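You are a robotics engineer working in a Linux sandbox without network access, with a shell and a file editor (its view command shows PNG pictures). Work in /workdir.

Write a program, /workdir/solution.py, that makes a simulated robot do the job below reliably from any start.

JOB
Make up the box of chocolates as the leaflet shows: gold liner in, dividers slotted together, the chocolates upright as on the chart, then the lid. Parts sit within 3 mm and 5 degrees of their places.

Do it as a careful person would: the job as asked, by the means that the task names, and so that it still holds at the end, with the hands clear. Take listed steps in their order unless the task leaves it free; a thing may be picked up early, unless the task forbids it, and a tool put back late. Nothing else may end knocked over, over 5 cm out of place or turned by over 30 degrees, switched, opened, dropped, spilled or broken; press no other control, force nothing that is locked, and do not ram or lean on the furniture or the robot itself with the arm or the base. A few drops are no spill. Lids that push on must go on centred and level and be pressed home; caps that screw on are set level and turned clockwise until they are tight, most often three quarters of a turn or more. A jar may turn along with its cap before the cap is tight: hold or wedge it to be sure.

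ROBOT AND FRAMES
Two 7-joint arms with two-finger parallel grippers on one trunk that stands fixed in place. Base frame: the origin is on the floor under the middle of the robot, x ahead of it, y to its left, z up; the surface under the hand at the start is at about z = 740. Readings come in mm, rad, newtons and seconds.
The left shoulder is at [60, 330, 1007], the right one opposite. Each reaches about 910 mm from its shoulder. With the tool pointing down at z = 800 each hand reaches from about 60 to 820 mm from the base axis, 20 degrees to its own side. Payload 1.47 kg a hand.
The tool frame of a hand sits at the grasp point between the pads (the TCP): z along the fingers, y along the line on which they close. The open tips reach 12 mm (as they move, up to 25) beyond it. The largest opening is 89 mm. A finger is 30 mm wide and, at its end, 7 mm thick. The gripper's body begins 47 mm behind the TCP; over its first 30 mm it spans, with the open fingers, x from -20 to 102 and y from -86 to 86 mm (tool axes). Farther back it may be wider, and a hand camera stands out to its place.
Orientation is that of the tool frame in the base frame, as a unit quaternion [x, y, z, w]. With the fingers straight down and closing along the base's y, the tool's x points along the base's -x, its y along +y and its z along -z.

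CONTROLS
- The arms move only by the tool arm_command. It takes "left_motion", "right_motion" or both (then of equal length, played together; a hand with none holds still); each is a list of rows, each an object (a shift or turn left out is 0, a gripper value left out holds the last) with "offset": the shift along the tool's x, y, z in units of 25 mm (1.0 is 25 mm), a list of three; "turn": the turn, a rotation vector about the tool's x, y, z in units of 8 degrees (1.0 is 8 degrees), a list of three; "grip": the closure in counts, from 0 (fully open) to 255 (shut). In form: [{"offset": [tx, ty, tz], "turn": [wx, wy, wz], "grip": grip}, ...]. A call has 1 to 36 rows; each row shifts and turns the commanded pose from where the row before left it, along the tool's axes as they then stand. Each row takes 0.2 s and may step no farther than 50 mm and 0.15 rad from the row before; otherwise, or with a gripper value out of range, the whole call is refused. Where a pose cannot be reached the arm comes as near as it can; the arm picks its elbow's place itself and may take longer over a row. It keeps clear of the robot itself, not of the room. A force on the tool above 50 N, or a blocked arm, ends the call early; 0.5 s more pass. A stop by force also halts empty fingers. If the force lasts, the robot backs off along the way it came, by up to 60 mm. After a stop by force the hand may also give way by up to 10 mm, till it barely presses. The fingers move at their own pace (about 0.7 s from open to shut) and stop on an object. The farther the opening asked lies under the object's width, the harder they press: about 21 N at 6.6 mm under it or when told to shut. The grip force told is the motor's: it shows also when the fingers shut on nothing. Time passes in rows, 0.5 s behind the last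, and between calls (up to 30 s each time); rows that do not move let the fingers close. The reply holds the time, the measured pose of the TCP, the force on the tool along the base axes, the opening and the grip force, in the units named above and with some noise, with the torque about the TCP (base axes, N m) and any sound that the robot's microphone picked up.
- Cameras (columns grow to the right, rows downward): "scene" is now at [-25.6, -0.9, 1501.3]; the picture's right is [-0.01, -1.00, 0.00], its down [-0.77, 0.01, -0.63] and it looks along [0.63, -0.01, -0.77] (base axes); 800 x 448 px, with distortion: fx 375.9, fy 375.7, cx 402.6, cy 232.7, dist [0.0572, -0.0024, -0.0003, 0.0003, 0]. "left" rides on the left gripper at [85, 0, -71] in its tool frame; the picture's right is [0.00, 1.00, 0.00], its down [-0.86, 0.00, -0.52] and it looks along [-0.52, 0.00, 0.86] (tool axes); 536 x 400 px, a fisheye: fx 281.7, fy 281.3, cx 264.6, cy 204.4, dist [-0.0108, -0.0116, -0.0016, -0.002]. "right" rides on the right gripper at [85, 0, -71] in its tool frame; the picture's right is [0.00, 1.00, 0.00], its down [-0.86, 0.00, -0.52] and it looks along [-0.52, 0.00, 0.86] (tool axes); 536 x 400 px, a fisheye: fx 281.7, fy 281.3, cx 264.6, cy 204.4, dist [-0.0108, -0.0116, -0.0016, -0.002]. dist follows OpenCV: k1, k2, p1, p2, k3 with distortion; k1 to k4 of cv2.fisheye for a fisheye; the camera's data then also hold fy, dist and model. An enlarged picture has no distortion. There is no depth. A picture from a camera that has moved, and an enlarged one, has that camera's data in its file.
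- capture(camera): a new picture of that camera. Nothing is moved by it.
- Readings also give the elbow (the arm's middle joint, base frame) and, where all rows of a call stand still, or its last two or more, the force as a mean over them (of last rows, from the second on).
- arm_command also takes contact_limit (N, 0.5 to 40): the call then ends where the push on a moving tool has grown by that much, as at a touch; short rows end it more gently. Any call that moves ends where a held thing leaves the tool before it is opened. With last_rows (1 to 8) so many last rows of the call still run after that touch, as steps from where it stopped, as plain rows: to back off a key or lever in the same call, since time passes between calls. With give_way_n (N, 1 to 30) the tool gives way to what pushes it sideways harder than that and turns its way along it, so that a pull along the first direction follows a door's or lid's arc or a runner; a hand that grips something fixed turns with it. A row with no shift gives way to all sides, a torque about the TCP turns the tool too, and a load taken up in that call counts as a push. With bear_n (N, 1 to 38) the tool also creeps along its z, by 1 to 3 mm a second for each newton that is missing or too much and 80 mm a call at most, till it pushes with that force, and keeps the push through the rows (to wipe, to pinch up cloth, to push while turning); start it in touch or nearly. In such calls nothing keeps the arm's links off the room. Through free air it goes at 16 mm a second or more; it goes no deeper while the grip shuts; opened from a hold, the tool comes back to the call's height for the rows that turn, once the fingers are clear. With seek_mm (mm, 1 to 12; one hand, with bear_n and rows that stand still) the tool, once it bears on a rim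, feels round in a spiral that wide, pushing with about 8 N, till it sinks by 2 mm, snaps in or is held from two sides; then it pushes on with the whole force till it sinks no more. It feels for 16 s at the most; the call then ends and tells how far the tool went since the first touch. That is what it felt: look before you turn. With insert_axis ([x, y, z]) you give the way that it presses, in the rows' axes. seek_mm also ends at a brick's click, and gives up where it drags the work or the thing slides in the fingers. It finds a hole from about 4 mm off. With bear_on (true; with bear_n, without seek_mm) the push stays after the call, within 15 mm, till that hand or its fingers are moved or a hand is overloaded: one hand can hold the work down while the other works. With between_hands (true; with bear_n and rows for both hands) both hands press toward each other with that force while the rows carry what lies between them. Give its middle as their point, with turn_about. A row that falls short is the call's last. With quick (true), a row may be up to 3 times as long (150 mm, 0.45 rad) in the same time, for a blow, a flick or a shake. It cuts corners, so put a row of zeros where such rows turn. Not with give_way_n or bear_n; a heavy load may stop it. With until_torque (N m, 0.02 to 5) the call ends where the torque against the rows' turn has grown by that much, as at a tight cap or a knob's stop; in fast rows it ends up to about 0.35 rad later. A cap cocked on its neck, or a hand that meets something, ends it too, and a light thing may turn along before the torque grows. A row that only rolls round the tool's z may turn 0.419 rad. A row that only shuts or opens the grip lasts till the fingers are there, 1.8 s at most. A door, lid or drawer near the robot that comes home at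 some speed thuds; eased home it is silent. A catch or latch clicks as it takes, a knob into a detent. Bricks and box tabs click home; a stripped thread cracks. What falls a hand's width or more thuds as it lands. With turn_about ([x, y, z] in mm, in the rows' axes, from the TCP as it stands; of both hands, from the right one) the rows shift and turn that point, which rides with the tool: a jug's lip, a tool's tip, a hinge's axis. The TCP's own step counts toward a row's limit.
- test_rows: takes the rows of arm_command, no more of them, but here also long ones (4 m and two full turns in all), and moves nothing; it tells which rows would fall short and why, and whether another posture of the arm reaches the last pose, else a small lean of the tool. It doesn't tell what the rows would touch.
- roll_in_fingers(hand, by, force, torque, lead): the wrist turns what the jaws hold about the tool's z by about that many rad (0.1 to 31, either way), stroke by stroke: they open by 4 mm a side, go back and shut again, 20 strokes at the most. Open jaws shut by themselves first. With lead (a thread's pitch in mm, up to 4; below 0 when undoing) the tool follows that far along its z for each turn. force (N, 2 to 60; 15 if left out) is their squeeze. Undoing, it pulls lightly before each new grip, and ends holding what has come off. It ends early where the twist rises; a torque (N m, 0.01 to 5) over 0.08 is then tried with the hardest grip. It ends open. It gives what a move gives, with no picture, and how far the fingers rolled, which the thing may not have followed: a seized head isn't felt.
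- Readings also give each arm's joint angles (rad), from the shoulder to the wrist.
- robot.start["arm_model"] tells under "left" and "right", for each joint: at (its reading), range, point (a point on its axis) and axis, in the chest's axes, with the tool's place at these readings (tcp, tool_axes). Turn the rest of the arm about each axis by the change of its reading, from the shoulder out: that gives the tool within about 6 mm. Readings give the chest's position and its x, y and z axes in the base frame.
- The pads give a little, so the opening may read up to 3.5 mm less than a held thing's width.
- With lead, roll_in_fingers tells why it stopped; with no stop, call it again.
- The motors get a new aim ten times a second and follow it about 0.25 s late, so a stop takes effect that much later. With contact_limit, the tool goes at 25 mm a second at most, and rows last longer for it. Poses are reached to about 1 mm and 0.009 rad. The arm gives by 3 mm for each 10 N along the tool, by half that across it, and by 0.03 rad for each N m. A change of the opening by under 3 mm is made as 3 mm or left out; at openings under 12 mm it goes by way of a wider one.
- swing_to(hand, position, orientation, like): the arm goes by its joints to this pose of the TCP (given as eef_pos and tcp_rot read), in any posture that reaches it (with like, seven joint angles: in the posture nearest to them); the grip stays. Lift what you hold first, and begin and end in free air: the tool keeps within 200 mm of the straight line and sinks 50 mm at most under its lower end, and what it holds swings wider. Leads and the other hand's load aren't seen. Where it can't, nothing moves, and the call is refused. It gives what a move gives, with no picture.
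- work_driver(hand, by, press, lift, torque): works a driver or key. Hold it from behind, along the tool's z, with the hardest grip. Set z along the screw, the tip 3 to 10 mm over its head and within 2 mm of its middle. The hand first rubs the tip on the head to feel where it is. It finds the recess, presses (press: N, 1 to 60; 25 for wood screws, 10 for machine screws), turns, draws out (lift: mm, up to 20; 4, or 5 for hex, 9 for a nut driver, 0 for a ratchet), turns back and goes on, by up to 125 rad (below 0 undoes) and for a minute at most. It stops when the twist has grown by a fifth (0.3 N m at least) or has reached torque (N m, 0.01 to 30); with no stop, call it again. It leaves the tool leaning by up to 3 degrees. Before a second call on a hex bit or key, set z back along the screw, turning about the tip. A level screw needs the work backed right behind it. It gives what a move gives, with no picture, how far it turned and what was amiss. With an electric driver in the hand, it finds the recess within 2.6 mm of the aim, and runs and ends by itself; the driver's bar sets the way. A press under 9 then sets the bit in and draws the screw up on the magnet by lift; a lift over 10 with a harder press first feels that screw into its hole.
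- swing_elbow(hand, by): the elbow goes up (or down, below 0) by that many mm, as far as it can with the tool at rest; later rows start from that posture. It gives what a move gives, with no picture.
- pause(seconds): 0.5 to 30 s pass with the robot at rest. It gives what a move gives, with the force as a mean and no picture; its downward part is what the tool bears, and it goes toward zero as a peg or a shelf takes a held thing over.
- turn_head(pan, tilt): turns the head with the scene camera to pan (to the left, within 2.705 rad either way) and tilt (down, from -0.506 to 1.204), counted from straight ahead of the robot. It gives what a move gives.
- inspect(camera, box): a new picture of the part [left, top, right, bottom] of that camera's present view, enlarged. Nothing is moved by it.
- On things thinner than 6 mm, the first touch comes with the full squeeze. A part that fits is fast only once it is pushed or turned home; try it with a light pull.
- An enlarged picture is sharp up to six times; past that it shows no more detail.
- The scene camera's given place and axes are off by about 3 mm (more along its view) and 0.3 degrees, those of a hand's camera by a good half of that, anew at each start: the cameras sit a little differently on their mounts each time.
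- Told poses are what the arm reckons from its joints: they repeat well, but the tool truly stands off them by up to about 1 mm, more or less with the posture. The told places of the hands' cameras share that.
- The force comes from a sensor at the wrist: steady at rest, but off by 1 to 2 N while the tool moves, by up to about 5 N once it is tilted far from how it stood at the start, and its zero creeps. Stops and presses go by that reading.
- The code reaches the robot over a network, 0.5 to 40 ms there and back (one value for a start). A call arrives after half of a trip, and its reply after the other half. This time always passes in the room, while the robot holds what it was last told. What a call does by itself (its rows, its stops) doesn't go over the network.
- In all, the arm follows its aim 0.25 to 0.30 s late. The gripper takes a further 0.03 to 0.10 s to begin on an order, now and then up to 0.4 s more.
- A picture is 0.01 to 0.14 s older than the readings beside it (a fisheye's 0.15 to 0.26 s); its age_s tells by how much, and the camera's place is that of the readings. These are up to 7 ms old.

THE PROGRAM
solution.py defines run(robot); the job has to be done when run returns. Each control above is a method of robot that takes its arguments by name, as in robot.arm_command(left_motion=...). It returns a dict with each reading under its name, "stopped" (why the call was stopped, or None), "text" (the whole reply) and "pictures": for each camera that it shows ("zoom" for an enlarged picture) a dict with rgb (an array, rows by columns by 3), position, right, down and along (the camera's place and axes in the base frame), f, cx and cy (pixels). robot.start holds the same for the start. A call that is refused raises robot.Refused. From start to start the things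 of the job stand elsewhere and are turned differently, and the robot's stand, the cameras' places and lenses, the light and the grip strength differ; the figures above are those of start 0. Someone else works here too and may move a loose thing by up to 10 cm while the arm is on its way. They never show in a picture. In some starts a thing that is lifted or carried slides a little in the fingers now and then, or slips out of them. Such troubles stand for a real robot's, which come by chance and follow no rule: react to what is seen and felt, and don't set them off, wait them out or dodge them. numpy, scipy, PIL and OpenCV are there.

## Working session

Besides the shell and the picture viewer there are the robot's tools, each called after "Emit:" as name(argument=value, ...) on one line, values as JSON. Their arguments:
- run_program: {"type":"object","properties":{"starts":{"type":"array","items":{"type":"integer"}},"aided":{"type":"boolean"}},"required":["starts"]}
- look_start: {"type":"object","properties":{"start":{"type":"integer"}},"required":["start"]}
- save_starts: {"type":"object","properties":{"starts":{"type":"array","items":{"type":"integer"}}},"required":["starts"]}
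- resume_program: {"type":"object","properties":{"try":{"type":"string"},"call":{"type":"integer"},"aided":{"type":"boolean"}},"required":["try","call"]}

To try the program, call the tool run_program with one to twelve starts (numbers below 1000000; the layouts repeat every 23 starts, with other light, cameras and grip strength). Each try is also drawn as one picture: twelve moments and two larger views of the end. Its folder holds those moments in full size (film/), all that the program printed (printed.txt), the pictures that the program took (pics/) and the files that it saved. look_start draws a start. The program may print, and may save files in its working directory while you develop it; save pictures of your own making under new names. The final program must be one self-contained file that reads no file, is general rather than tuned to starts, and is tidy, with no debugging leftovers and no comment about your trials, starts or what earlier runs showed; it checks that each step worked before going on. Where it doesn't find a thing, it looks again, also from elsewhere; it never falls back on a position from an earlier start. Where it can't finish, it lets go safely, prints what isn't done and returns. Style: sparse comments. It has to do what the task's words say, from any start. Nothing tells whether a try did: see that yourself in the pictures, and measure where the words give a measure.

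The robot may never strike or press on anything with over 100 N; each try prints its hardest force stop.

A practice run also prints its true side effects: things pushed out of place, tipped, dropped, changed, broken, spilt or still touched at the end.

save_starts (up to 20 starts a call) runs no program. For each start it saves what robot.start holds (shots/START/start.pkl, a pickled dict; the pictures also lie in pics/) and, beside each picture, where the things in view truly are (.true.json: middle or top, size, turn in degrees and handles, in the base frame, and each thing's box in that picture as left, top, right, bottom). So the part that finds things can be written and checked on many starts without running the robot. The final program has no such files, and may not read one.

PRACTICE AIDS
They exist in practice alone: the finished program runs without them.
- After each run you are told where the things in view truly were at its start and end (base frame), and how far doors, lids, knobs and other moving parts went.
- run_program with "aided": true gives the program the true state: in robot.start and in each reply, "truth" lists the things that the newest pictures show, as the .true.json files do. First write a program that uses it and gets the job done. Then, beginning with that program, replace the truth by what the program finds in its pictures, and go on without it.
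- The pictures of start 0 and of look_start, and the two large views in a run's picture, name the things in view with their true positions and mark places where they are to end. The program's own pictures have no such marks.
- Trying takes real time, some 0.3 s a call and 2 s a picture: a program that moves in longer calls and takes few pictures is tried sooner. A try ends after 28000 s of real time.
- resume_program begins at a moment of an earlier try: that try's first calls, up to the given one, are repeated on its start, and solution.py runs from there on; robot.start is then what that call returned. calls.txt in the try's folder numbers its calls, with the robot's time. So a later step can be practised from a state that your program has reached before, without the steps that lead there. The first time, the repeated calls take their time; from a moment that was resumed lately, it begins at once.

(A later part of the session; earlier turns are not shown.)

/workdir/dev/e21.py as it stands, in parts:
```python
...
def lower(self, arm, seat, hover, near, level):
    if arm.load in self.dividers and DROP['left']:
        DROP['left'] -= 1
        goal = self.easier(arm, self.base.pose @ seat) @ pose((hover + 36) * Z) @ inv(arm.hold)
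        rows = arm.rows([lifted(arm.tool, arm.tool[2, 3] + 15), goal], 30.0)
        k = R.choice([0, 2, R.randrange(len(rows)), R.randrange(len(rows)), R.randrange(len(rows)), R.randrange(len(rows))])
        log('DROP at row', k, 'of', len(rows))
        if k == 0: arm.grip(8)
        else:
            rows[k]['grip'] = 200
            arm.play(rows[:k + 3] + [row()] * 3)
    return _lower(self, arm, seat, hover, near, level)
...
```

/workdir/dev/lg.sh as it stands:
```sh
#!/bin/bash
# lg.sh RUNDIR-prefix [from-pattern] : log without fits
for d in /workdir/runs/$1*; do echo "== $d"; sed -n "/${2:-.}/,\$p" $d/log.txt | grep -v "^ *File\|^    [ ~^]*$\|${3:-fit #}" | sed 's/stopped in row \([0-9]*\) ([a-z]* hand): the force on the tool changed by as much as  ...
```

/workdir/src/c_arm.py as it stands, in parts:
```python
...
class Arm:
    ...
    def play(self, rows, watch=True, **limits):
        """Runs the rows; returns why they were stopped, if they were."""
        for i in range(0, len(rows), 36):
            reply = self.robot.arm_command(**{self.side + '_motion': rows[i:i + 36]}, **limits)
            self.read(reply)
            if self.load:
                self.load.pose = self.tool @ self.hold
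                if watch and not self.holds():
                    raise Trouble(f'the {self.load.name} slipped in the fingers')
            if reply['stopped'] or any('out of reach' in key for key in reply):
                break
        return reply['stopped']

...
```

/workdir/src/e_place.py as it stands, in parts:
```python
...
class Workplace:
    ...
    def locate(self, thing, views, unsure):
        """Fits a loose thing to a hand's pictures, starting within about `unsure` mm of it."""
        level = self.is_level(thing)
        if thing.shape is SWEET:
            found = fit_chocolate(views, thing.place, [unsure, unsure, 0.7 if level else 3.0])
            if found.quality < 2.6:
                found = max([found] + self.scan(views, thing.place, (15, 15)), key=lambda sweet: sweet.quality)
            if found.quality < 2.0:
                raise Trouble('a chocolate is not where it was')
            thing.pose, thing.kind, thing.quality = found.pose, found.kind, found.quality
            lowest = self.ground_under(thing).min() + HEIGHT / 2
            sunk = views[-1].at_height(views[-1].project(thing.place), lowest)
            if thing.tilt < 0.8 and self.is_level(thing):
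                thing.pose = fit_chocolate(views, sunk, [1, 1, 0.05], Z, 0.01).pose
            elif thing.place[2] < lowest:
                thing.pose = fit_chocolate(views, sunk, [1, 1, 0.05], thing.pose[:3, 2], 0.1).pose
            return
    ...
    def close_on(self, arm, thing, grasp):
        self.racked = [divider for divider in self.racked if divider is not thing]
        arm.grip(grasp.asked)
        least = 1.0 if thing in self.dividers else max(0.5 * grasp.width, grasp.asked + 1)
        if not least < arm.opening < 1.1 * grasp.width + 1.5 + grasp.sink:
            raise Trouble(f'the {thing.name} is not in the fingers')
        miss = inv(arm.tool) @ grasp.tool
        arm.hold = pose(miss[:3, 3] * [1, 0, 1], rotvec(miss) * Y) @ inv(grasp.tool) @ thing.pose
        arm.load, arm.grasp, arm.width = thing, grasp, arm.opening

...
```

Emit:
run_program(starts=[140,141,142,143,144,145,146,147,148,149,150,151], aided=true)

```text
start 140: the program ran to its end; ended at 1588 s after 623 calls; force stops 0; side effects: none; picture: runs/041_start140/film.png
truly, at the start (base frame, mm): red box bottom middle [554.0, -30.0, 753.0], turned 91.0 degrees; gold liner middle [905.0, 249.0, 758.0], turned 93.0 degrees; long divider middle [720.0, -330.0, 762.0], turned -90.0 degrees; long divider middle [750.0, -330.0, 762.0], turned -90.0 degrees; short divider middle [630.0, -330.0, 762.0], turned -90.0 degrees; short divider middle [660.0, -330.0, 762.0], turned -90.0 degrees; short divider middle [690.0, -330.0, 762.0], turned -90.0 degrees; raspberry chocolate middle [665.0, -69.0, 758.0], turned 51.0 degrees; white chocolate middle [579.0, 204.0, 758.0], turned 103.0 degrees; green tea chocolate middle [613.0, 99.0, 758.0], turned -65.0 degrees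; dark chocolate middle [601.0, 347.0, 758.0], turned 50.0 degrees; gold foil chocolate middle [685.0, 83.0, 758.0], turned -73.0 degrees; strawberry chocolate middle [626.0, 266.0, 758.0], turned 140.0 degrees; strawberry chocolate middle [678.0, 278.0, 758.0], turned 104.0 degrees; gold foil chocolate middle [795.0, -177.0, 759.0], turned 156.0 degrees; dark chocolate middle [786.0, 298.0, 758.0], turned -40.0 degrees
truly, at the end (base frame, mm): red box bottom middle [452.0, -119.0, 746.0], turned 90.0 degrees; gold liner middle [453.0, -119.0, 753.0], turned 90.0 degrees; long divider middle [474.0, -119.0, 755.0], turned 90.0 degrees; long divider middle [542.0, -161.0, 741.0], turned 78.0 degrees; short divider middle [629.0, -330.0, 762.0], turned -90.0 degrees; short divider middle [659.0, -330.0, 762.0], turned -90.0 degrees; short divider middle [689.0, -330.0, 762.0], turned -90.0 degrees; raspberry chocolate middle [665.0, -69.0, 758.0], turned 51.0 degrees; white chocolate middle [579.0, 204.0, 758.0], turned 103.0 degrees; green tea chocolate middle [613.0, 99.0, 758.0], turned -65.0 degrees; dark chocolate middle [601.0, 347.0, 758.0], turned 50.0 degrees; gold foil chocolate middle [685.0, 83.0, 758.0], turned -73.0 degrees; strawberry chocolate middle [626.0, 266.0, 758.0], turned 140.0 degrees; strawberry chocolate middle [678.0, 278.0, 758.0], turned 104.0 degrees; gold foil chocolate middle [795.0, -177.0, 759.0], turned 156.0 degrees; dark chocolate middle [786.0, 298.0, 758.0], turned -40.0 degrees

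start 141: the program ran to its end; ended at 1112 s after 530 calls; force stops 0; side effects: none; picture: runs/041_start141/film.png
truly, at the start (base frame, mm): red box bottom middle [585.0, -70.0, 754.0], turned -90.0 degrees; gold liner middle [737.0, 180.0, 758.0], turned -90.0 degrees; long divider middle [620.0, -330.0, 762.0], turned -90.0 degrees; long divider middle [650.0, -330.0, 762.0], turned -90.0 degrees; short divider middle [530.0, -330.0, 762.0], turned -90.0 degrees; short divider middle [560.0, -330.0, 762.0], turned -90.0 degrees; short divider middle [590.0, -330.0, 762.0], turned -90.0 degrees; raspberry chocolate middle [423.0, 11.0, 753.0], turned 136.0 degrees; white chocolate middle [381.0, 217.0, 750.0], turned -146.0 degrees; green tea chocolate middle [513.0, 155.0, 758.0], turned -133.0 degrees; dark chocolate middle [560.0, 325.0, 758.0], turned -90.0 degrees; gold foil chocolate middle [390.0, 21.0, 750.0], turned -47.0 degrees; strawberry chocolate middle [569.0, 177.0, 758.0], turned -4.0 degrees; strawberry chocolate middle [631.0, 293.0, 758.0], turned -100.0 degrees; gold foil chocolate middle [737.0, -116.0, 760.0], turned -93.0 degrees; dark chocolate middle [691.0, 332.0, 758.0], turned 69.0 degrees
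truly, at the end (base frame, mm): red box bottom middle [567.0, 0.0, 754.0], turned -90.0 degrees; gold liner middle [567.0, 0.0, 761.0], turned -90.0 degrees; long divider middle [439.0, -101.0, 741.0], turned -93.0 degrees; long divider middle [642.0, -296.0, 769.0], turned -90.0 degrees; short divider middle [528.0, -330.0, 762.0], turned -90.0 degrees; short divider middle [558.0, -330.0, 762.0], turned -90.0 degrees; short divider middle [588.0, -330.0, 762.0], turned -90.0 degrees; raspberry chocolate middle [423.0, 11.0, 753.0], turned 136.0 degrees; white chocolate middle [381.0, 217.0, 750.0], turned -146.0 degrees; green tea chocolate middle [513.0, 155.0, 758.0], turned -133.0 degrees; dark chocolate middle [560.0, 325.0, 758.0], turned -90.0 degrees; gold foil chocolate middle [390.0, 21.0, 750.0], turned -47.0 degrees; strawberry chocolate middle [569.0, 177.0, 758.0], turned -4.0 degrees; strawberry chocolate middle [631.0, 293.0, 758.0], turned -100.0 degrees; gold foil chocolate middle [737.0, -116.0, 760.0], turned -93.0 degrees; dark chocolate middle [691.0, 332.0, 758.0], turned 69.0 degrees

start 142: the program ran to its end; ended at 1087 s after 658 calls; force stops 0; side effects: none; picture: runs/041_start142/film.png
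truly, at the start (base frame, mm): red box bottom middle [549.0, -104.0, 754.0], turned 167.0 degrees; gold liner middle [809.0, 242.0, 758.0], turned -177.0 degrees; long divider middle [620.0, -330.0, 762.0], turned -90.0 degrees; long divider middle [650.0, -330.0, 762.0], turned -90.0 degrees; short divider middle [530.0, -330.0, 762.0], turned -90.0 degrees; short divider middle [560.0, -330.0, 762.0], turned -90.0 degrees; short divider middle [590.0, -330.0, 762.0], turned -90.0 degrees; raspberry chocolate middle [539.0, 65.0, 758.0], turned 78.0 degrees; white chocolate middle [482.0, 181.0, 758.0], turned 84.0 degrees; green tea chocolate middle [590.0, 165.0, 758.0], turned -5.0 degrees; dark chocolate middle [515.0, 358.0, 758.0], turned -172.0 degrees; gold foil chocolate middle [540.0, 174.0, 758.0], turned 21.0 degrees; strawberry chocolate middle [511.0, 296.0, 758.0], turned -179.0 degrees; strawberry chocolate middle [613.0, 273.0, 758.0], turned 25.0 degrees; gold foil chocolate middle [627.0, 30.0, 758.0], turned 11.0 degrees; dark chocolate middle [605.0, 335.0, 758.0], turned 35.0 degrees
truly, at the end (base frame, mm): red box bottom middle [494.0, 121.0, 754.0], turned -113.0 degrees; gold liner middle [493.0, 121.0, 761.0], turned -113.0 degrees; long divider middle [474.0, 129.0, 763.0], turned 67.0 degrees; long divider middle [513.0, 113.0, 763.0], turned -113.0 degrees; short divider middle [510.0, 160.0, 763.0], turned -23.0 degrees; short divider middle [477.0, 83.0, 763.0], turned -23.0 degrees; short divider middle [493.0, 121.0, 763.0], turned -23.0 degrees; raspberry chocolate middle [549.0, 211.0, 758.0], turned -47.0 degrees; white chocolate middle [492.0, 287.0, 758.0], turned 30.0 degrees; green tea chocolate middle [591.0, 192.0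, 758.0], turned -26.0 degrees; dark chocolate middle [515.0, 358.0, 758.0], turned -172.0 degrees; gold foil chocolate middle [550.0, 238.0, 758.0], turned 77.0 degrees; strawberry chocolate middle [514.0, 302.0, 758.0], turned 169.0 degrees; strawberry chocolate middle [613.0, 273.0, 758.0], turned 25.0 degrees; gold foil chocolate middle [626.0, 57.0, 758.0], turned -28.0 degrees; dark chocolate middle [605.0, 335.0, 758.0], turned 35.0 degrees

start 143: the program ran to its end; ended at 1755 s after 739 calls; force stops 0; side effects: none; picture: runs/041_start143/film.png
truly, at the start (base frame, mm): red box bottom middle [581.0, 76.0, 754.0], turned 159.0 degrees; gold liner middle [787.0, 330.0, 758.0], turned -90.0 degrees; long divider middle [670.0, -180.0, 762.0], turned -90.0 degrees; long divider middle [700.0, -180.0, 762.0], turned -90.0 degrees; short divider middle [580.0, -180.0, 762.0], turned -90.0 degrees; short divider middle [610.0, -180.0, 762.0], turned -90.0 degrees; short divider middle [640.0, -180.0, 762.0], turned -90.0 degrees; raspberry chocolate middle [590.0, 312.0, 758.0], turned 117.0 degrees; white chocolate middle [637.0, 419.0, 758.0], turned 4.0 degrees; green tea chocolate middle [485.0, 275.0, 750.0], turned -36.0 degrees; dark chocolate middle [580.0, 496.0, 758.0], turned -60.0 degrees; gold foil chocolate middle [613.0, 249.0, 758.0], turned -50.0 degrees; strawberry chocolate middle [631.0, 362.0, 758.0], turned 100.0 degrees; strawberry chocolate middle [512.0, 350.0, 754.0], turned 99.0 degrees; gold foil chocolate middle [723.0, 34.0, 760.0], turned -47.0 degrees; dark chocolate middle [824.0, 449.0, 758.0], turned 157.0 degrees
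truly, at the end (base frame, mm): red box bottom middle [434.0, -1.0, 746.0], turned 90.0 degrees; gold liner middle [434.0, -1.0, 753.0], turned -90.0 degrees; long divider middle [414.0, -1.0, 755.0], turned 90.0 degrees; long divider middle [455.0, -2.0, 755.0], turned -90.0 degrees; short divider middle [579.0, -181.0, 762.0], turned -89.0 degrees; short divider middle [610.0, -181.0, 762.0], turned -89.0 degrees; short divider middle [596.0, -144.0, 772.0], turned -106.0 degrees; raspberry chocolate middle [590.0, 312.0, 758.0], turned 117.0 degrees; white chocolate middle [637.0, 419.0, 758.0], turned 4.0 degrees; green tea chocolate middle [485.0, 275.0, 750.0], turned -36.0 degrees; dark chocolate middle [580.0, 496.0, 758.0], turned -60.0 degrees; gold foil chocolate middle [613.0, 249.0, 758.0], turned -50.0 degrees; strawberry chocolate middle [631.0, 362.0, 758.0], turned 100.0 degrees; strawberry chocolate middle [512.0, 350.0, 754.0], turned 100.0 degrees; gold foil chocolate middle [720.0, 34.0, 760.0], turned -47.0 degrees; dark chocolate middle [824.0, 449.0, 758.0], turned 157.0 degrees

start 144: the program ran to its end; ended at 1343 s after 705 calls; force stops 0; side effects: none; picture: runs/041_start144/film.png
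truly, at the start (base frame, mm): red box bottom middle [590.0, -1.0, 754.0], turned -13.0 degrees; gold liner middle [787.0, 280.0, 758.0], turned -90.0 degrees; long divider middle [670.0, -230.0, 762.0], turned -90.0 degrees; long divider middle [700.0, -230.0, 762.0], turned -90.0 degrees; short divider middle [580.0, -230.0, 762.0], turned -90.0 degrees; short divider middle [610.0, -230.0, 762.0], turned -90.0 degrees; short divider middle [640.0, -230.0, 762.0], turned -90.0 degrees; raspberry chocolate middle [649.0, 266.0, 758.0], turned -11.0 degrees; white chocolate middle [571.0, 345.0, 758.0], turned -140.0 degrees; green tea chocolate middle [432.0, 100.0, 750.0], turned 65.0 degrees; dark chocolate middle [566.0, 457.0, 758.0], turned 3.0 degrees; gold foil chocolate middle [580.0, 155.0, 758.0], turned -15.0 degrees; strawberry chocolate middle [658.0, 372.0, 758.0], turned 57.0 degrees; strawberry chocolate middle [559.0, 292.0, 758.0], turned -164.0 degrees; gold foil chocolate middle [795.0, 120.0, 760.0], turned 79.0 degrees; dark chocolate middle [753.0, 442.0, 758.0], turned -27.0 degrees
truly, at the end (base frame, mm): red box bottom middle [349.0, -243.0, 746.0], turned 124.0 degrees; gold liner middle [385.0, -259.0, 763.0], turned 39.0 degrees; long divider middle [398.0, -275.0, 765.0], turned -141.0 degrees; long divider middle [372.0, -243.0, 765.0], turned 39.0 degrees; short divider middle [580.0, -229.0, 762.0], turned -90.0 degrees; short divider middle [610.0, -230.0, 762.0], turned -90.0 degrees; short divider middle [357.0, -270.0, 775.0], turned -71.0 degrees; raspberry chocolate middle [649.0, 266.0, 758.0], turned -11.0 degrees; white chocolate middle [571.0, 345.0, 758.0], turned -140.0 degrees; green tea chocolate middle [432.0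, 100.0, 750.0], turned 65.0 degrees; dark chocolate middle [566.0, 457.0, 758.0], turned 3.0 degrees; gold foil chocolate middle [580.0, 155.0, 758.0], turned -15.0 degrees; strawberry chocolate middle [658.0, 372.0, 758.0], turned 57.0 degrees; strawberry chocolate middle [559.0, 292.0, 758.0], turned -164.0 degrees; gold foil chocolate middle [795.0, 120.0, 760.0], turned 79.0 degrees; dark chocolate middle [753.0, 442.0, 758.0], turned -27.0 degrees

start 145: the program ran to its end; ended at 1866 s after 880 calls; force stops 0; side effects: none; picture: runs/041_start145/film.png
truly, at the start (base frame, mm): red box bottom middle [635.0, -20.0, 754.0], turned -90.0 degrees; gold liner middle [787.0, 230.0, 758.0], turned -90.0 degrees; long divider middle [670.0, -280.0, 762.0], turned -90.0 degrees; long divider middle [700.0, -280.0, 762.0], turned -90.0 degrees; short divider middle [580.0, -280.0, 762.0], turned -90.0 degrees; short divider middle [610.0, -280.0, 762.0], turned -90.0 degrees; short divider middle [640.0, -280.0, 762.0], turned -90.0 degrees; raspberry chocolate middle [592.0, 192.0, 758.0], turned -58.0 degrees; white chocolate middle [666.0, 286.0, 758.0], turned 162.0 degrees; green tea chocolate middle [538.0, 147.0, 758.0], turned 71.0 degrees; dark chocolate middle [620.0, 389.0, 758.0], turned -17.0 degrees; gold foil chocolate middle [491.0, -4.0, 750.0], turned -7.0 degrees; strawberry chocolate middle [675.0, 349.0, 758.0], turned 132.0 degrees; strawberry chocolate middle [552.0, 357.0, 758.0], turned -2.0 degrees; gold foil chocolate middle [769.0, -100.0, 760.0], turned 143.0 degrees; dark chocolate middle [727.0, 349.0, 758.0], turned 120.0 degrees
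truly, at the end (base frame, mm): red box bottom middle [386.0, 25.0, 746.0], turned -90.0 degrees; gold liner middle [387.0, 67.0, 760.0], turned -90.0 degrees; long divider middle [366.0, 67.0, 762.0], turned -90.0 degrees; long divider middle [408.0, 66.0, 761.0], turned -90.0 degrees; short divider middle [386.0, 25.0, 758.0], turned 180.0 degrees; short divider middle [387.0, 67.0, 762.0], turned -1.0 degrees; short divider middle [573.0, 6.0, 749.0], turned 93.0 degrees; raspberry chocolate middle [592.0, 192.0, 758.0], turned -58.0 degrees; white chocolate middle [666.0, 286.0, 758.0], turned 162.0 degrees; green tea chocolate middle [538.0, 147.0, 758.0], turned 71.0 degrees; dark chocolate middle [620.0, 389.0, 758.0], turned -17.0 degrees; gold foil chocolate middle [491.0, -4.0, 750.0], turned -7.0 degrees; strawberry chocolate middle [675.0, 349.0, 758.0], turned 132.0 degrees; strawberry chocolate middle [552.0, 357.0, 758.0], turned -2.0 degrees; gold foil chocolate middle [769.0, -100.0, 760.0], turned 143.0 degrees; dark chocolate middle [727.0, 349.0, 758.0], turned 120.0 degrees

start 146: the program ran to its end; ended at 1226 s after 640 calls; force stops 1, the hardest at 58 N; side effects: none; picture: runs/041_start146/film.png
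truly, at the start (base frame, mm): red box bottom middle [685.0, 30.0, 754.0], turned -90.0 degrees; gold liner middle [837.0, 280.0, 758.0], turned -90.0 degrees; long divider middle [720.0, -230.0, 762.0], turned -90.0 degrees; long divider middle [750.0, -230.0, 762.0], turned -90.0 degrees; short divider middle [630.0, -230.0, 762.0], turned -90.0 degrees; short divider middle [660.0, -230.0, 762.0], turned -90.0 degrees; short divider middle [690.0, -230.0, 762.0], turned -90.0 degrees; raspberry chocolate middle [726.0, 257.0, 758.0], turned -132.0 degrees; white chocolate middle [566.0, 289.0, 755.0], turned -33.0 degrees; green tea chocolate middle [502.0, 21.0, 750.0], turned 24.0 degrees; dark chocolate middle [660.0, 425.0, 758.0], turned -90.0 degrees; gold foil chocolate middle [620.0, 157.0, 758.0], turned 119.0 degrees; strawberry chocolate middle [733.0, 329.0, 758.0], turned -8.0 degrees; strawberry chocolate middle [716.0, 378.0, 758.0], turned 10.0 degrees; gold foil chocolate middle [834.0, 10.0, 760.0], turned -105.0 degrees; dark chocolate middle [779.0, 447.0, 758.0], turned -67.0 degrees
truly, at the end (base frame, mm): red box bottom middle [393.0, -1.0, 746.0], turned -90.0 degrees; gold liner middle [393.0, -1.0, 753.0], turned -90.0 degrees; long divider middle [372.0, -1.0, 755.0], turned -90.0 degrees; long divider middle [414.0, -1.0, 755.0], turned -90.0 degrees; short divider middle [521.0, -100.0, 745.0], turned -1.0 degrees; short divider middle [509.0, -59.0, 754.0], turned -16.0 degrees; short divider middle [393.0, -1.0, 755.0], turned -180.0 degrees; raspberry chocolate middle [726.0, 257.0, 758.0], turned -132.0 degrees; white chocolate middle [566.0, 289.0, 755.0], turned -33.0 degrees; green tea chocolate middle [502.0, 21.0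, 750.0], turned 24.0 degrees; dark chocolate middle [660.0, 425.0, 758.0], turned -90.0 degrees; gold foil chocolate middle [620.0, 157.0, 758.0], turned 119.0 degrees; strawberry chocolate middle [733.0, 329.0, 758.0], turned -8.0 degrees; strawberry chocolate middle [716.0, 378.0, 758.0], turned 10.0 degrees; gold foil chocolate middle [834.0, 10.0, 760.0], turned -105.0 degrees; dark chocolate middle [779.0, 447.0, 758.0], turned -67.0 degrees

start 147: the program ran to its end; ended at 1691 s after 799 calls; force stops 0; side effects: none; picture: runs/041_start147/film.png
truly, at the start (base frame, mm): red box bottom middle [570.0, 50.0, 754.0], turned -6.0 degrees; gold liner middle [837.0, 230.0, 758.0], turned -90.0 degrees; long divider middle [720.0, -280.0, 762.0], turned -90.0 degrees; long divider middle [750.0, -280.0, 762.0], turned -90.0 degrees; short divider middle [630.0, -280.0, 762.0], turned -90.0 degrees; short divider middle [660.0, -280.0, 762.0], turned -90.0 degrees; short divider middle [690.0, -280.0, 762.0], turned -90.0 degrees; raspberry chocolate middle [500.0, 174.0, 750.0], turned 54.0 degrees; white chocolate middle [602.0, 313.0, 758.0], turned 10.0 degrees; green tea chocolate middle [601.0, 206.0, 758.0], turned 18.0 degrees; dark chocolate middle [660.0, 375.0, 758.0], turned -90.0 degrees; gold foil chocolate middle [597.0, 153.0, 758.0], turned 91.0 degrees; strawberry chocolate middle [504.0, 273.0, 750.0], turned -36.0 degrees; strawberry chocolate middle [717.0, 334.0, 758.0], turned 164.0 degrees; gold foil chocolate middle [895.0, -80.0, 760.0], turned 170.0 degrees; dark chocolate middle [845.0, 373.0, 758.0], turned 126.0 degrees
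truly, at the end (base frame, mm): red box bottom middle [452.0, -1.0, 746.0], turned -90.0 degrees; gold liner middle [452.0, -2.0, 753.0], turned -90.0 degrees; long divider middle [431.0, -2.0, 755.0], turned 90.0 degrees; long divider middle [473.0, -2.0, 755.0], turned -90.0 degrees; short divider middle [523.0, -94.0, 748.0], turned -140.0 degrees; short divider middle [452.0, -44.0, 755.0], turned 180.0 degrees; short divider middle [452.0, -3.0, 755.0], turned 180.0 degrees; raspberry chocolate middle [500.0, 174.0, 750.0], turned 54.0 degrees; white chocolate middle [602.0, 313.0, 758.0], turned 10.0 degrees; green tea chocolate middle [601.0, 206.0, 758.0], turned 18.0 degrees; dark chocolate middle [660.0, 375.0, 758.0], turned -90.0 degrees; gold foil chocolate middle [597.0, 153.0, 758.0], turned 91.0 degrees; strawberry chocolate middle [504.0, 273.0, 750.0], turned -36.0 degrees; strawberry chocolate middle [717.0, 334.0, 758.0], turned 164.0 degrees; gold foil chocolate middle [895.0, -80.0, 760.0], turned 170.0 degrees; dark chocolate middle [845.0, 373.0, 758.0], turned 126.0 degrees

start 148: the program ran to its end; ended at 721 s after 488 calls; force stops 0; side effects: none; picture: runs/041_start148/film.png
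truly, at the start (base frame, mm): red box bottom middle [565.0, 18.0, 754.0], turned 28.0 degrees; gold liner middle [806.0, 326.0, 758.0], turned 6.0 degrees; long divider middle [620.0, -230.0, 762.0], turned -90.0 degrees; long divider middle [650.0, -230.0, 762.0], turned -90.0 degrees; short divider middle [530.0, -230.0, 762.0], turned -90.0 degrees; short divider middle [560.0, -230.0, 762.0], turned -90.0 degrees; short divider middle [590.0, -230.0, 762.0], turned -90.0 degrees; raspberry chocolate middle [519.0, 206.0, 758.0], turned -64.0 degrees; white chocolate middle [338.0, 321.0, 750.0], turned -169.0 degrees; green tea chocolate middle [486.0, 150.0, 758.0], turned -2.0 degrees; dark chocolate middle [560.0, 425.0, 758.0], turned -90.0 degrees; gold foil chocolate middle [367.0, 104.0, 750.0], turned -160.0 degrees; strawberry chocolate middle [622.0, 329.0, 758.0], turned -112.0 degrees; strawberry chocolate middle [509.0, 316.0, 758.0], turned -147.0 degrees; gold foil chocolate middle [721.0, 158.0, 758.0], turned -96.0 degrees; dark chocolate middle [665.0, 393.0, 758.0], turned 175.0 degrees
truly, at the end (base frame, mm): red box bottom middle [567.0, 2.0, 754.0], turned 90.0 degrees; gold liner middle [567.0, 2.0, 761.0], turned 90.0 degrees; long divider middle [546.0, 2.0, 763.0], turned -90.0 degrees; long divider middle [588.0, 2.0, 763.0], turned -90.0 degrees; short divider middle [529.0, -230.0, 762.0], turned -90.0 degrees; short divider middle [361.0, 20.0, 741.0], turned -131.0 degrees; short divider middle [567.0, 2.0, 763.0], turned 180.0 degrees; raspberry chocolate middle [519.0, 206.0, 758.0], turned -64.0 degrees; white chocolate middle [338.0, 321.0, 750.0], turned -169.0 degrees; green tea chocolate middle [486.0, 150.0,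 758.0], turned -2.0 degrees; dark chocolate middle [560.0, 425.0, 758.0], turned -90.0 degrees; gold foil chocolate middle [367.0, 104.0, 750.0], turned -160.0 degrees; strawberry chocolate middle [622.0, 329.0, 758.0], turned -112.0 degrees; strawberry chocolate middle [509.0, 316.0, 758.0], turned -147.0 degrees; gold foil chocolate middle [721.0, 158.0, 758.0], turned -96.0 degrees; dark chocolate middle [665.0, 393.0, 758.0], turned 175.0 degrees

start 149: the program ran to its end; ended at 2697 s after 1179 calls; force stops 1, the hardest at 50 N; side effects: none; picture: runs/041_start149/film.png
truly, at the start (base frame, mm): red box bottom middle [640.0, 63.0, 755.0], turned -104.0 degrees; gold liner middle [787.0, 330.0, 758.0], turned -90.0 degrees; long divider middle [670.0, -180.0, 762.0], turned -90.0 degrees; long divider middle [700.0, -180.0, 762.0], turned -90.0 degrees; short divider middle [580.0, -180.0, 762.0], turned -90.0 degrees; short divider middle [610.0, -180.0, 762.0], turned -90.0 degrees; short divider middle [640.0, -180.0, 762.0], turned -90.0 degrees; raspberry chocolate middle [610.0, 263.0, 758.0], turned -90.0 degrees; white chocolate middle [558.0, 352.0, 758.0], turned 139.0 degrees; green tea chocolate middle [434.0, 180.0, 750.0], turned -90.0 degrees; dark chocolate middle [580.0, 496.0, 758.0], turned -30.0 degrees; gold foil chocolate middle [469.0, 124.0, 750.0], turned 166.0 degrees; strawberry chocolate middle [609.0, 417.0, 758.0], turned -156.0 degrees; strawberry chocolate middle [610.0, 350.0, 758.0], turned -122.0 degrees; gold foil chocolate middle [806.0, 141.0, 760.0], turned 106.0 degrees; dark chocolate middle [780.0, 494.0, 758.0], turned 89.0 degrees
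truly, at the end (base frame, mm): red box bottom middle [433.0, -6.0, 746.0], turned -90.0 degrees; gold liner middle [434.0, -6.0, 753.0], turned -90.0 degrees; long divider middle [413.0, -5.0, 755.0], turned 90.0 degrees; long divider middle [455.0, -5.0, 755.0], turned -90.0 degrees; short divider middle [597.0, -159.0, 761.0], turned -89.0 degrees; short divider middle [321.0, 0.0, 741.0], turned 90.0 degrees; short divider middle [434.0, -5.0, 755.0], turned 180.0 degrees; raspberry chocolate middle [610.0, 263.0, 758.0], turned -90.0 degrees; white chocolate middle [558.0, 352.0, 758.0], turned 139.0 degrees; green tea chocolate middle [434.0, 180.0, 750.0], turned -90.0 degrees; dark chocolate middle [580.0, 496.0, 758.0], turned -30.0 degrees; gold foil chocolate middle [469.0, 124.0, 750.0], turned 166.0 degrees; strawberry chocolate middle [609.0, 417.0, 758.0], turned -156.0 degrees; strawberry chocolate middle [610.0, 350.0, 758.0], turned -122.0 degrees; gold foil chocolate middle [806.0, 141.0, 760.0], turned 106.0 degrees; dark chocolate middle [780.0, 494.0, 758.0], turned 89.0 degrees

start 150: the program ran to its end; ended at 1243 s after 621 calls; force stops 0; side effects: none; picture: runs/041_start150/film.png
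truly, at the start (base frame, mm): red box bottom middle [438.0, -38.0, 752.0], turned -86.0 degrees; gold liner middle [737.0, 230.0, 758.0], turned -90.0 degrees; long divider middle [620.0, -280.0, 762.0], turned -90.0 degrees; long divider middle [650.0, -280.0, 762.0], turned -90.0 degrees; short divider middle [530.0, -280.0, 762.0], turned -90.0 degrees; short divider middle [560.0, -280.0, 762.0], turned -90.0 degrees; short divider middle [590.0, -280.0, 762.0], turned -90.0 degrees; raspberry chocolate middle [613.0, 205.0, 758.0], turned 133.0 degrees; white chocolate middle [363.0, 230.0, 750.0], turned -30.0 degrees; green tea chocolate middle [570.0, 46.0, 758.0], turned -106.0 degrees; dark chocolate middle [560.0, 375.0, 758.0], turned -90.0 degrees; gold foil chocolate middle [476.0, 86.0, 758.0], turned 36.0 degrees; strawberry chocolate middle [537.0, 242.0, 758.0], turned 118.0 degrees; strawberry chocolate middle [450.0, 239.0, 750.0], turned 178.0 degrees; gold foil chocolate middle [761.0, 70.0, 760.0], turned 156.0 degrees; dark chocolate middle [649.0, 380.0, 758.0], turned 83.0 degrees
truly, at the end (base frame, mm): red box bottom middle [367.0, 2.0, 746.0], turned -90.0 degrees; gold liner middle [367.0, 2.0, 753.0], turned -90.0 degrees; long divider middle [347.0, 1.0, 755.0], turned -90.0 degrees; long divider middle [389.0, 1.0, 755.0], turned -90.0 degrees; short divider middle [529.0, -280.0, 762.0], turned -90.0 degrees; short divider middle [559.0, -280.0, 762.0], turned -90.0 degrees; short divider middle [528.0, 146.0, 749.0], turned 89.0 degrees; raspberry chocolate middle [613.0, 205.0, 758.0], turned 133.0 degrees; white chocolate middle [363.0, 230.0, 750.0], turned -30.0 degrees; green tea chocolate middle [570.0, 46.0, 758.0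], turned -106.0 degrees; dark chocolate middle [560.0, 375.0, 758.0], turned -90.0 degrees; gold foil chocolate middle [476.0, 86.0, 758.0], turned 36.0 degrees; strawberry chocolate middle [537.0, 242.0, 758.0], turned 118.0 degrees; strawberry chocolate middle [450.0, 239.0, 750.0], turned 178.0 degrees; gold foil chocolate middle [761.0, 70.0, 760.0], turned 156.0 degrees; dark chocolate middle [649.0, 380.0, 758.0], turned 83.0 degrees

start 151: the program ran to its end; ended at 1495 s after 564 calls; force stops 0; side effects: none; picture: runs/041_start151/film.png
truly, at the start (base frame, mm): red box bottom middle [635.0, -120.0, 754.0], turned -90.0 degrees; gold liner middle [787.0, 130.0, 758.0], turned -90.0 degrees; long divider middle [670.0, -380.0, 762.0], turned -90.0 degrees; long divider middle [700.0, -380.0, 762.0], turned -90.0 degrees; short divider middle [580.0, -380.0, 762.0], turned -90.0 degrees; short divider middle [610.0, -380.0, 762.0], turned -90.0 degrees; short divider middle [640.0, -380.0, 762.0], turned -90.0 degrees; raspberry chocolate middle [610.0, 63.0, 758.0], turned -90.0 degrees; white chocolate middle [397.0, 149.0, 750.0], turned -98.0 degrees; green tea chocolate middle [591.0, 11.0, 758.0], turned 168.0 degrees; dark chocolate middle [560.0, 290.0, 758.0], turned -36.0 degrees; gold foil chocolate middle [530.0, -92.0, 758.0], turned 57.0 degrees; strawberry chocolate middle [595.0, 146.0, 758.0], turned 0.0 degrees; strawberry chocolate middle [668.0, 137.0, 758.0], turned -115.0 degrees; gold foil chocolate middle [781.0, -114.0, 760.0], turned -25.0 degrees; dark chocolate middle [748.0, 271.0, 758.0], turned -134.0 degrees
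truly, at the end (base frame, mm): red box bottom middle [422.0, -12.0, 746.0], turned -90.0 degrees; gold liner middle [422.0, -12.0, 753.0], turned -90.0 degrees; long divider middle [481.0, -111.0, 752.0], turned 46.0 degrees; long divider middle [443.0, -11.0, 755.0], turned 90.0 degrees; short divider middle [579.0, -380.0, 762.0], turned -90.0 degrees; short divider middle [609.0, -380.0, 762.0], turned -90.0 degrees; short divider middle [639.0, -380.0, 762.0], turned -90.0 degrees; raspberry chocolate middle [610.0, 63.0, 758.0], turned -90.0 degrees; white chocolate middle [397.0, 149.0, 750.0], turned -98.0 degrees; green tea chocolate middle [591.0, 11.0, 758.0], turned 168.0 degrees; dark chocolate middle [560.0, 290.0, 758.0], turned -36.0 degrees; gold foil chocolate middle [530.0, -92.0, 758.0], turned 57.0 degrees; strawberry chocolate middle [595.0, 146.0, 758.0], turned 0.0 degrees; strawberry chocolate middle [668.0, 137.0, 758.0], turned -115.0 degrees; gold foil chocolate middle [781.0, -114.0, 760.0], turned -25.0 degrees; dark chocolate middle [748.0, 271.0, 758.0], turned -134.0 degrees
```

```bash
cd /workdir; for d in runs/041*; do echo "== ${d##*/}"; grep "TROUBLE\|Error\|DROP\|  drag\|hand_over$\|lay_down\|GAVE\| confirm \[" $d/log.txt | sed 's/TROUBLE the \(long\|short\) divider/T/; s/TROUBLE/T/; s/there was no room to take the.*/dragged/; s/DROP at row/\nDROP/; s/confirm.*/OK/; s/the fingers met something.*/met/; s/slipped in the fingers/slip/; s/is not in the fingers/miss/; s/is not where it was/gone/; s/no hand can take.*/nohand/; s/drag \[.*/drag/' | awk '{$1=""; printf "%s;", $0} /DROP/ {}' | sed 's/; \([0-9]* of\)/\n  D \1/g' | cut -c1-420; echo; done
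```

```text
== 041_start140
 OK;
  D 24 of 29; T slip; T gone; T gone; OK; T gone; T gone; T gone; T gone; T nohand; T doesn't show; T gone; T gone; T doesn't show; T doesn't show; T gone; T gone; T gone; T doesn't show; GAVE UP;

== 041_start141
 OK;
  D 12 of 15; T slip; OK; T gone; T gone; T gone; T gone; lay_down; T slip; T miss; T miss; T miss; drag; T dragged; T miss; T miss; T miss; T miss; T miss; GAVE UP;

== 041_start142
 T the box gone; T the box gone; T the box gone; OK; T the liner doesn't sit right; OK;
  D 18 of 19; T slip; hand_over; T the left arm fell short; T it found no way there; nothing moved; hand_over; OK;
  D 0 of 20; T slip; OK;
  D 2 of 19; T slip; hand_over; OK;
  D 0 of 18; T slip; hand_over; OK;
  D 0 of 20; T slip; OK;

== 041_start143
 OK;
  D 2 of 14; T slip; OK;
  D 3 of 14; T slip; lay_down; T was askew in the fingers; OK;
  D 4 of 16; T slip; T miss; T doesn't show; T doesn't show; T doesn't show; T doesn't show; T doesn't show; T doesn't show; T doesn't show; T gone; T doesn't show; T doesn't show; T doesn't show; T doesn't show; GAVE UP;

== 041_start144
 OK;
  D 1 of 14; T slip; OK;
  D 1 of 15; T slip; drag; T dragged; drag; T dragged; drag; T dragged; drag; T dragged; drag; T dragged; hand_over; OK;
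  D 14 of 16; T slip; T miss; lay_down; T was askew in the fingers; T miss; T miss; T miss; T the box gone; T the box gone; T the box gone; T the box gone; T the box gone; T doesn't show in the fingers; T doesn't show in the fingers; T doesn't show in the fingers; GAVE UP;

== 041_start145
 OK;
  D 0 of 17; T slip; OK;
  D 0 of 17; T slip; OK;
  D 10 of 16; T slip; lay_down; T was askew in the fingers; T miss; T miss; T miss; OK;
  D 14 of 16; T slip; OK; T gone; T gone; T gone; T gone; T doesn't show; T gone; T gone; T gone; T gone; T doesn't show; T gone; T gone; T doesn't show;
  D 5 of 8; T slip; GAVE UP;

== 041_start146
 OK;
  D 2 of 17; T slip; OK;
  D 2 of 17; T slip; OK;
  D 13 of 16; T slip; OK;
  D 2 of 16; T slip; T gone; T the right arm was stopped: stopped in row 3 (right hand): the held thing left the tool; the commanded pose is now the measured one; hand_over; T miss; T the left arm was stopped: stopped in row 4 (right hand): the force on the tool passed its limit at 58 N (the readings are from after the stop) (hand on the other arm); the commanded pose is now the measured one; T miss; T gone; T gone; 

== 041_start147
 OK;
  D 2 of 17; T slip; OK;
  D 13 of 17; T slip; hand_over; OK;
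  D 11 of 16; T slip; hand_over; OK;
  D 0 of 16; T slip; OK;
  D 9 of 16; T slip; T gone; T doesn't show; T doesn't show; T doesn't show; T gone; T doesn't show; T gone; T doesn't show; T doesn't show; T doesn't show; T doesn't show; T doesn't show; T doesn't show; GAVE UP;

== 041_start148
 OK;
  D 0 of 12; T slip; OK;
  D 0 of 12; T slip; OK;
  D 2 of 16; T slip; OK;
  D 10 of 16; T slip; hand_over; T doesn't show in the fingers; hand_over; T doesn't show in the fingers; hand_over; T doesn't show in the fingers; hand_over; T doesn't show in the fingers; hand_over; T doesn't show in the fingers; hand_over; T doesn't show in the fingers; hand_over; T doesn't show in the fingers; hand_over; T doesn't show in the fingers; hand_over; T doesn't show in the fingers; hand_over; T doesn't

== 041_start149
 T met; OK;
  D 2 of 14; T slip; T gone; drag; T dragged; T gone; T gone; T gone; T gone; T gone; T doesn't show; T gone; drag; T dragged; hand_over; OK;
  D 2 of 14; T slip; hand_over; T slip; T miss; T miss; hand_over; OK;
  D 1 of 16; T slip; OK;
  D 0 of 16; T slip; drag; T dragged; drag; T dragged; drag; T dragged; drag; T dragged; T miss; T miss; lay_down; T was askew in the fingers; T doesn't show; T gone; T doesn't show; T gone; T doesn't show; lay_down; T slip; GAVE UP;

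== 041_start150
 OK;
  D 10 of 16; T slip; OK;
  D 0 of 17; T slip; OK;
  D 10 of 16; T slip; T miss; T miss; T gone; T miss; T slip; lay_down; T was askew in the fingers; T miss; T slip; T miss; T miss; T miss; hand_over; T miss; T gone; GAVE UP;

== 041_start151
 OK;
  D 27 of 29; T slip; OK;
  D 20 of 29; T slip; T doesn't show; T doesn't show; T slip; T doesn't show; T doesn't show; T doesn't show; T doesn't show; T doesn't show; T doesn't show; T doesn't show; T doesn't show; T doesn't show; T doesn't show; GAVE UP;
```

```bash
cd /workdir; dev/lg.sh 041_start142 . 'elbow\|trim' | sed -n 1,75p
```

```text
== /workdir/runs/041_start142
   31 look_round 12 box [ 548.43 -103.73  747.59] [ -0.14   0.04 167.48] board [644.96 -69.47 739.86] [-0.   -0.01  0.04]
   31 station_box
   41    fit #1 locate BOX [ 0.05  0.62 -1.05] [ 0.23 -0.03 -0.19] q 0.99
   44    fit #2 locate BOX [-0.16 -0.72  0.08] [-0.5  -0.07  0.08] q 1.0
   54   picked right w 2.6 N 25.4 split [ 0.   -0.    0.   -0.55] stretch 424 turn None
   56    fit #3 see_load BOX [-0.44 -0.   -0.24] [-1.08 -0.01  0.01] q 0.93
   63    stop right touch 8 [633.4 -95.3 777.4] F [-0.2  0.3  0.2] w 2.6
   66 fit_liner
   76    fit #4 locate LINER [-1.01 -1.02  0.23] [0.17 0.38 0.16] q 0.91
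   84    fit #5 locate LINER [ 0.24  0.24 -0.26] [ 0.04 -0.53 -0.05] q 0.96
   93   picked left w 2.0 N 24.3 split [ 0.01 -0.01  0.   -1.38] stretch 594 turn None
   99    fit #6 see_load LINER [-3.2  -0.16 -1.13] [ -0.83 -14.93  -0.11] q 0.83
   99    fit #7 see_base BOX [-0.24  0.78 -0.57] [0.04 0.01 0.12] q 0.93
  104    fit #8 see_load LINER [ 1.01  0.21 -0.96] [0.39 0.5  0.06] q 0.74
  115    stop left touch 2 [569.3 -11.4 800.8] F [0.3 0.7 1.7] w 2.0
  115   lowered [ 0.48 -0.41 15.26] [-0.05 -0.25  0.18]
  116    fit #9 see_base BOX [0. 0. 0.] [0. 0. 0.] q 0.0
  116   TROUBLE the box is not where it was
  130 look_round 12 box [567.41 -95.24 747.28] [  0.04  -0.02 -90.05] board [644.96 -69.47 739.86] [-0.   -0.01  0.04]
  130 fit_liner
  130   picked left w 2.0 N 24.9 split [ 0.01 -0.01  0.   -1.38] stretch 594 turn None
  141    fit #10 see_load LINER [-0.09 -0.11 -0.05] [0.36 0.09 0.14] q 0.62
  141    fit #11 see_base BOX [-0.62 -0.29 -0.3 ] [-0.07 -0.04  0.08] q 0.99
  146    fit #12 see_load LINER [-0.35  0.03  0.33] [ 0.72 -0.21  0.19] q 0.69
  158    stop left touch 3 [ 565.  -178.7  800.9] F [ 0.6 -0.2  2.3] w 2.0
  158   lowered [-0.22 -0.12 14.94] [ 0.07 -0.03 -0.13]
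  162    fit #13 see_load LINER [ 0.29  0.   -0.33] [-0.47 -0.03 -0.18] q 0.6
  162    fit #14 see_base BOX [ -1.47 -29.63  -4.59] [0.05 0.04 0.69] q 0.2
  162   TROUBLE the box is not where it was
  179 look_round 12 box [523.86  -9.39 747.44] [   0.09   -0.11 -100.84] board [644.96 -69.47 739.86] [-0.   -0.01  0.04]
  179 fit_liner
  179   picked left w 2.0 N 24.3 split [ 0.01 -0.01  0.   -1.38] stretch 594 turn None
  189    fit #15 see_load LINER [ 0.02  0.38 -0.56] [ 1.77 -0.83 -0.19] q 0.71
  189    fit #16 see_base BOX [ 0.32 -0.21 -0.56] [-0.28  0.07  0.12] q 1.0
  194    fit #17 see_load LINER [0.12 0.18 0.21] [ 0.09  0.01 -0.  ] q 0.71
  199    stop left touch 4 [505.7 -90.6 798.6] F [0.9 0.6 2.9] w 2.3
  199   lowered [ 0.15  0.04 13.96] [-0.13 -0.17  0.08]
  203    fit #18 see_load LINER [ 0.3  -0.36 -0.47] [-2.82  0.1  -0.09] q 0.67
  203    fit #19 see_base BOX [ -0.88 -31.29  -1.23] [ 0.82  0.46 -0.7 ] q 0.09
  203   TROUBLE the box is not where it was
  219 look_round 12 box [507.98  87.17 747.34] [  -0.01   -0.21 -104.37] board [644.96 -69.47 739.86] [-0.   -0.01  0.04]
  219 fit_liner
  219   picked left w 2.0 N 24.0 split [ 0.01 -0.01  0.   -1.38] stretch 594 turn None
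  229    fit #20 see_load LINER [-0.21 -0.17 -0.52] [-0.17 -0.1  -0.04] q 0.69
  229    fit #21 see_base BOX [ 0.34 -0.03 -0.57] [-0.37  0.13  0.13] q 1.0
  234    fit #22 see_load LINER [ 0.18  0.05 -0.37] [0.73 0.11 0.05] q 0.68
  248    stop left touch 5 [485.2   5.2 794.5] F [0.7 0.4 1.2] w 2.0
  248   lowered [-0.46 -0.22 11.37] [ 0.1  -0.25  0.13]
  252    fit #23 see_load LINER [ 2.44 -0.18  2.71] [ 0.61 13.2   0.29] q 0.99
  252    fit #24 see_base BOX [-29.39 -23.27  -2.38] [ 2.28  1.81 -8.78] q 0.85
  259    fit #25 see_load LINER [-0.1  -0.06  0.33] [-0.74 -0.04 -0.03] q 0.96
  268    stop left touch 10 [457.3  42.7 786.8] F [0.  0.6 0.5] w 2.0
  268   lowered [-0.09  0.11  4.75] [0.19 0.07 0.1 ]
  273    fit #26 confirm LINER [-0.31  0.08  3.02] [2.29 1.68 0.17] q 0.95
  273   confirm [0.5  1.11 8.06] 0.95
  273   TROUBLE the liner doesn't sit right
  283 look_round 12 box [492.54 121.06 744.49] [   3.17   -0.6  -113.01] board [644.96 -69.47 739.86] [-0.   -0.01  0.04]
  283 fit_liner
  298    fit #27 locate LINER [ 2.62 -4.46 -6.12] [-0.22  0.09 -0.15] q 0.97
  301    fit #28 locate LINER [ 0.34 -0.25 -0.4 ] [-0.7   0.02 -0.06] q 0.94
  310   picked left w 2.0 N 24.0 split [-0.   -0.02  0.   -1.44] stretch 341 turn None
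  313    fit #29 see_load LINER [ 0.22 -0.21 -0.9 ] [-0.18  0.09 -0.09] q 0.94
  313    fit #30 see_base BOX [-0.68  1.18  3.19] [-1.16 -1.82  0.4 ] q 1.0
  316    fit #31 see_load LINER [ 0.13  0.16 -0.35] [-0.07  0.15  0.1 ] q 0.93
  327    stop left touch 15 [423.7 118.8 787. ] F [0.2 0.1 0.8] w 2.0
  327   lowered [ 0.17 -0.04 -0.17] [-0.09  0.04  0.04]
  332    fit #32 confirm LINER [ 0.16 -0.03 -0.33] [-0.12 -0.14  0.14] q 0.96
  332   confirm [0.32 0.24 0.66] 0.96
  332 fit_divider long divider [ 647.91 -327.07  752.83]
  344    fit #33 locate LONG [2.46 1.49 0.34] [-0.13 -0.05  0.09] q 1.0
  352    fit #34 locate LONG [ 0.26 -0.07 -0.01] [-0.28 -0.   -0.12] q 1.0
  360    fit #35 locate LONG [ 0.09 -0.37 -0.15] [-0.4  -0.02  0.02] q 1.0
  368   picked right w 2.0 N 24.7 split [-0.    0.01  0.    1.57] stretch 518 turn None
  368 DROP at row 18 of 19
```

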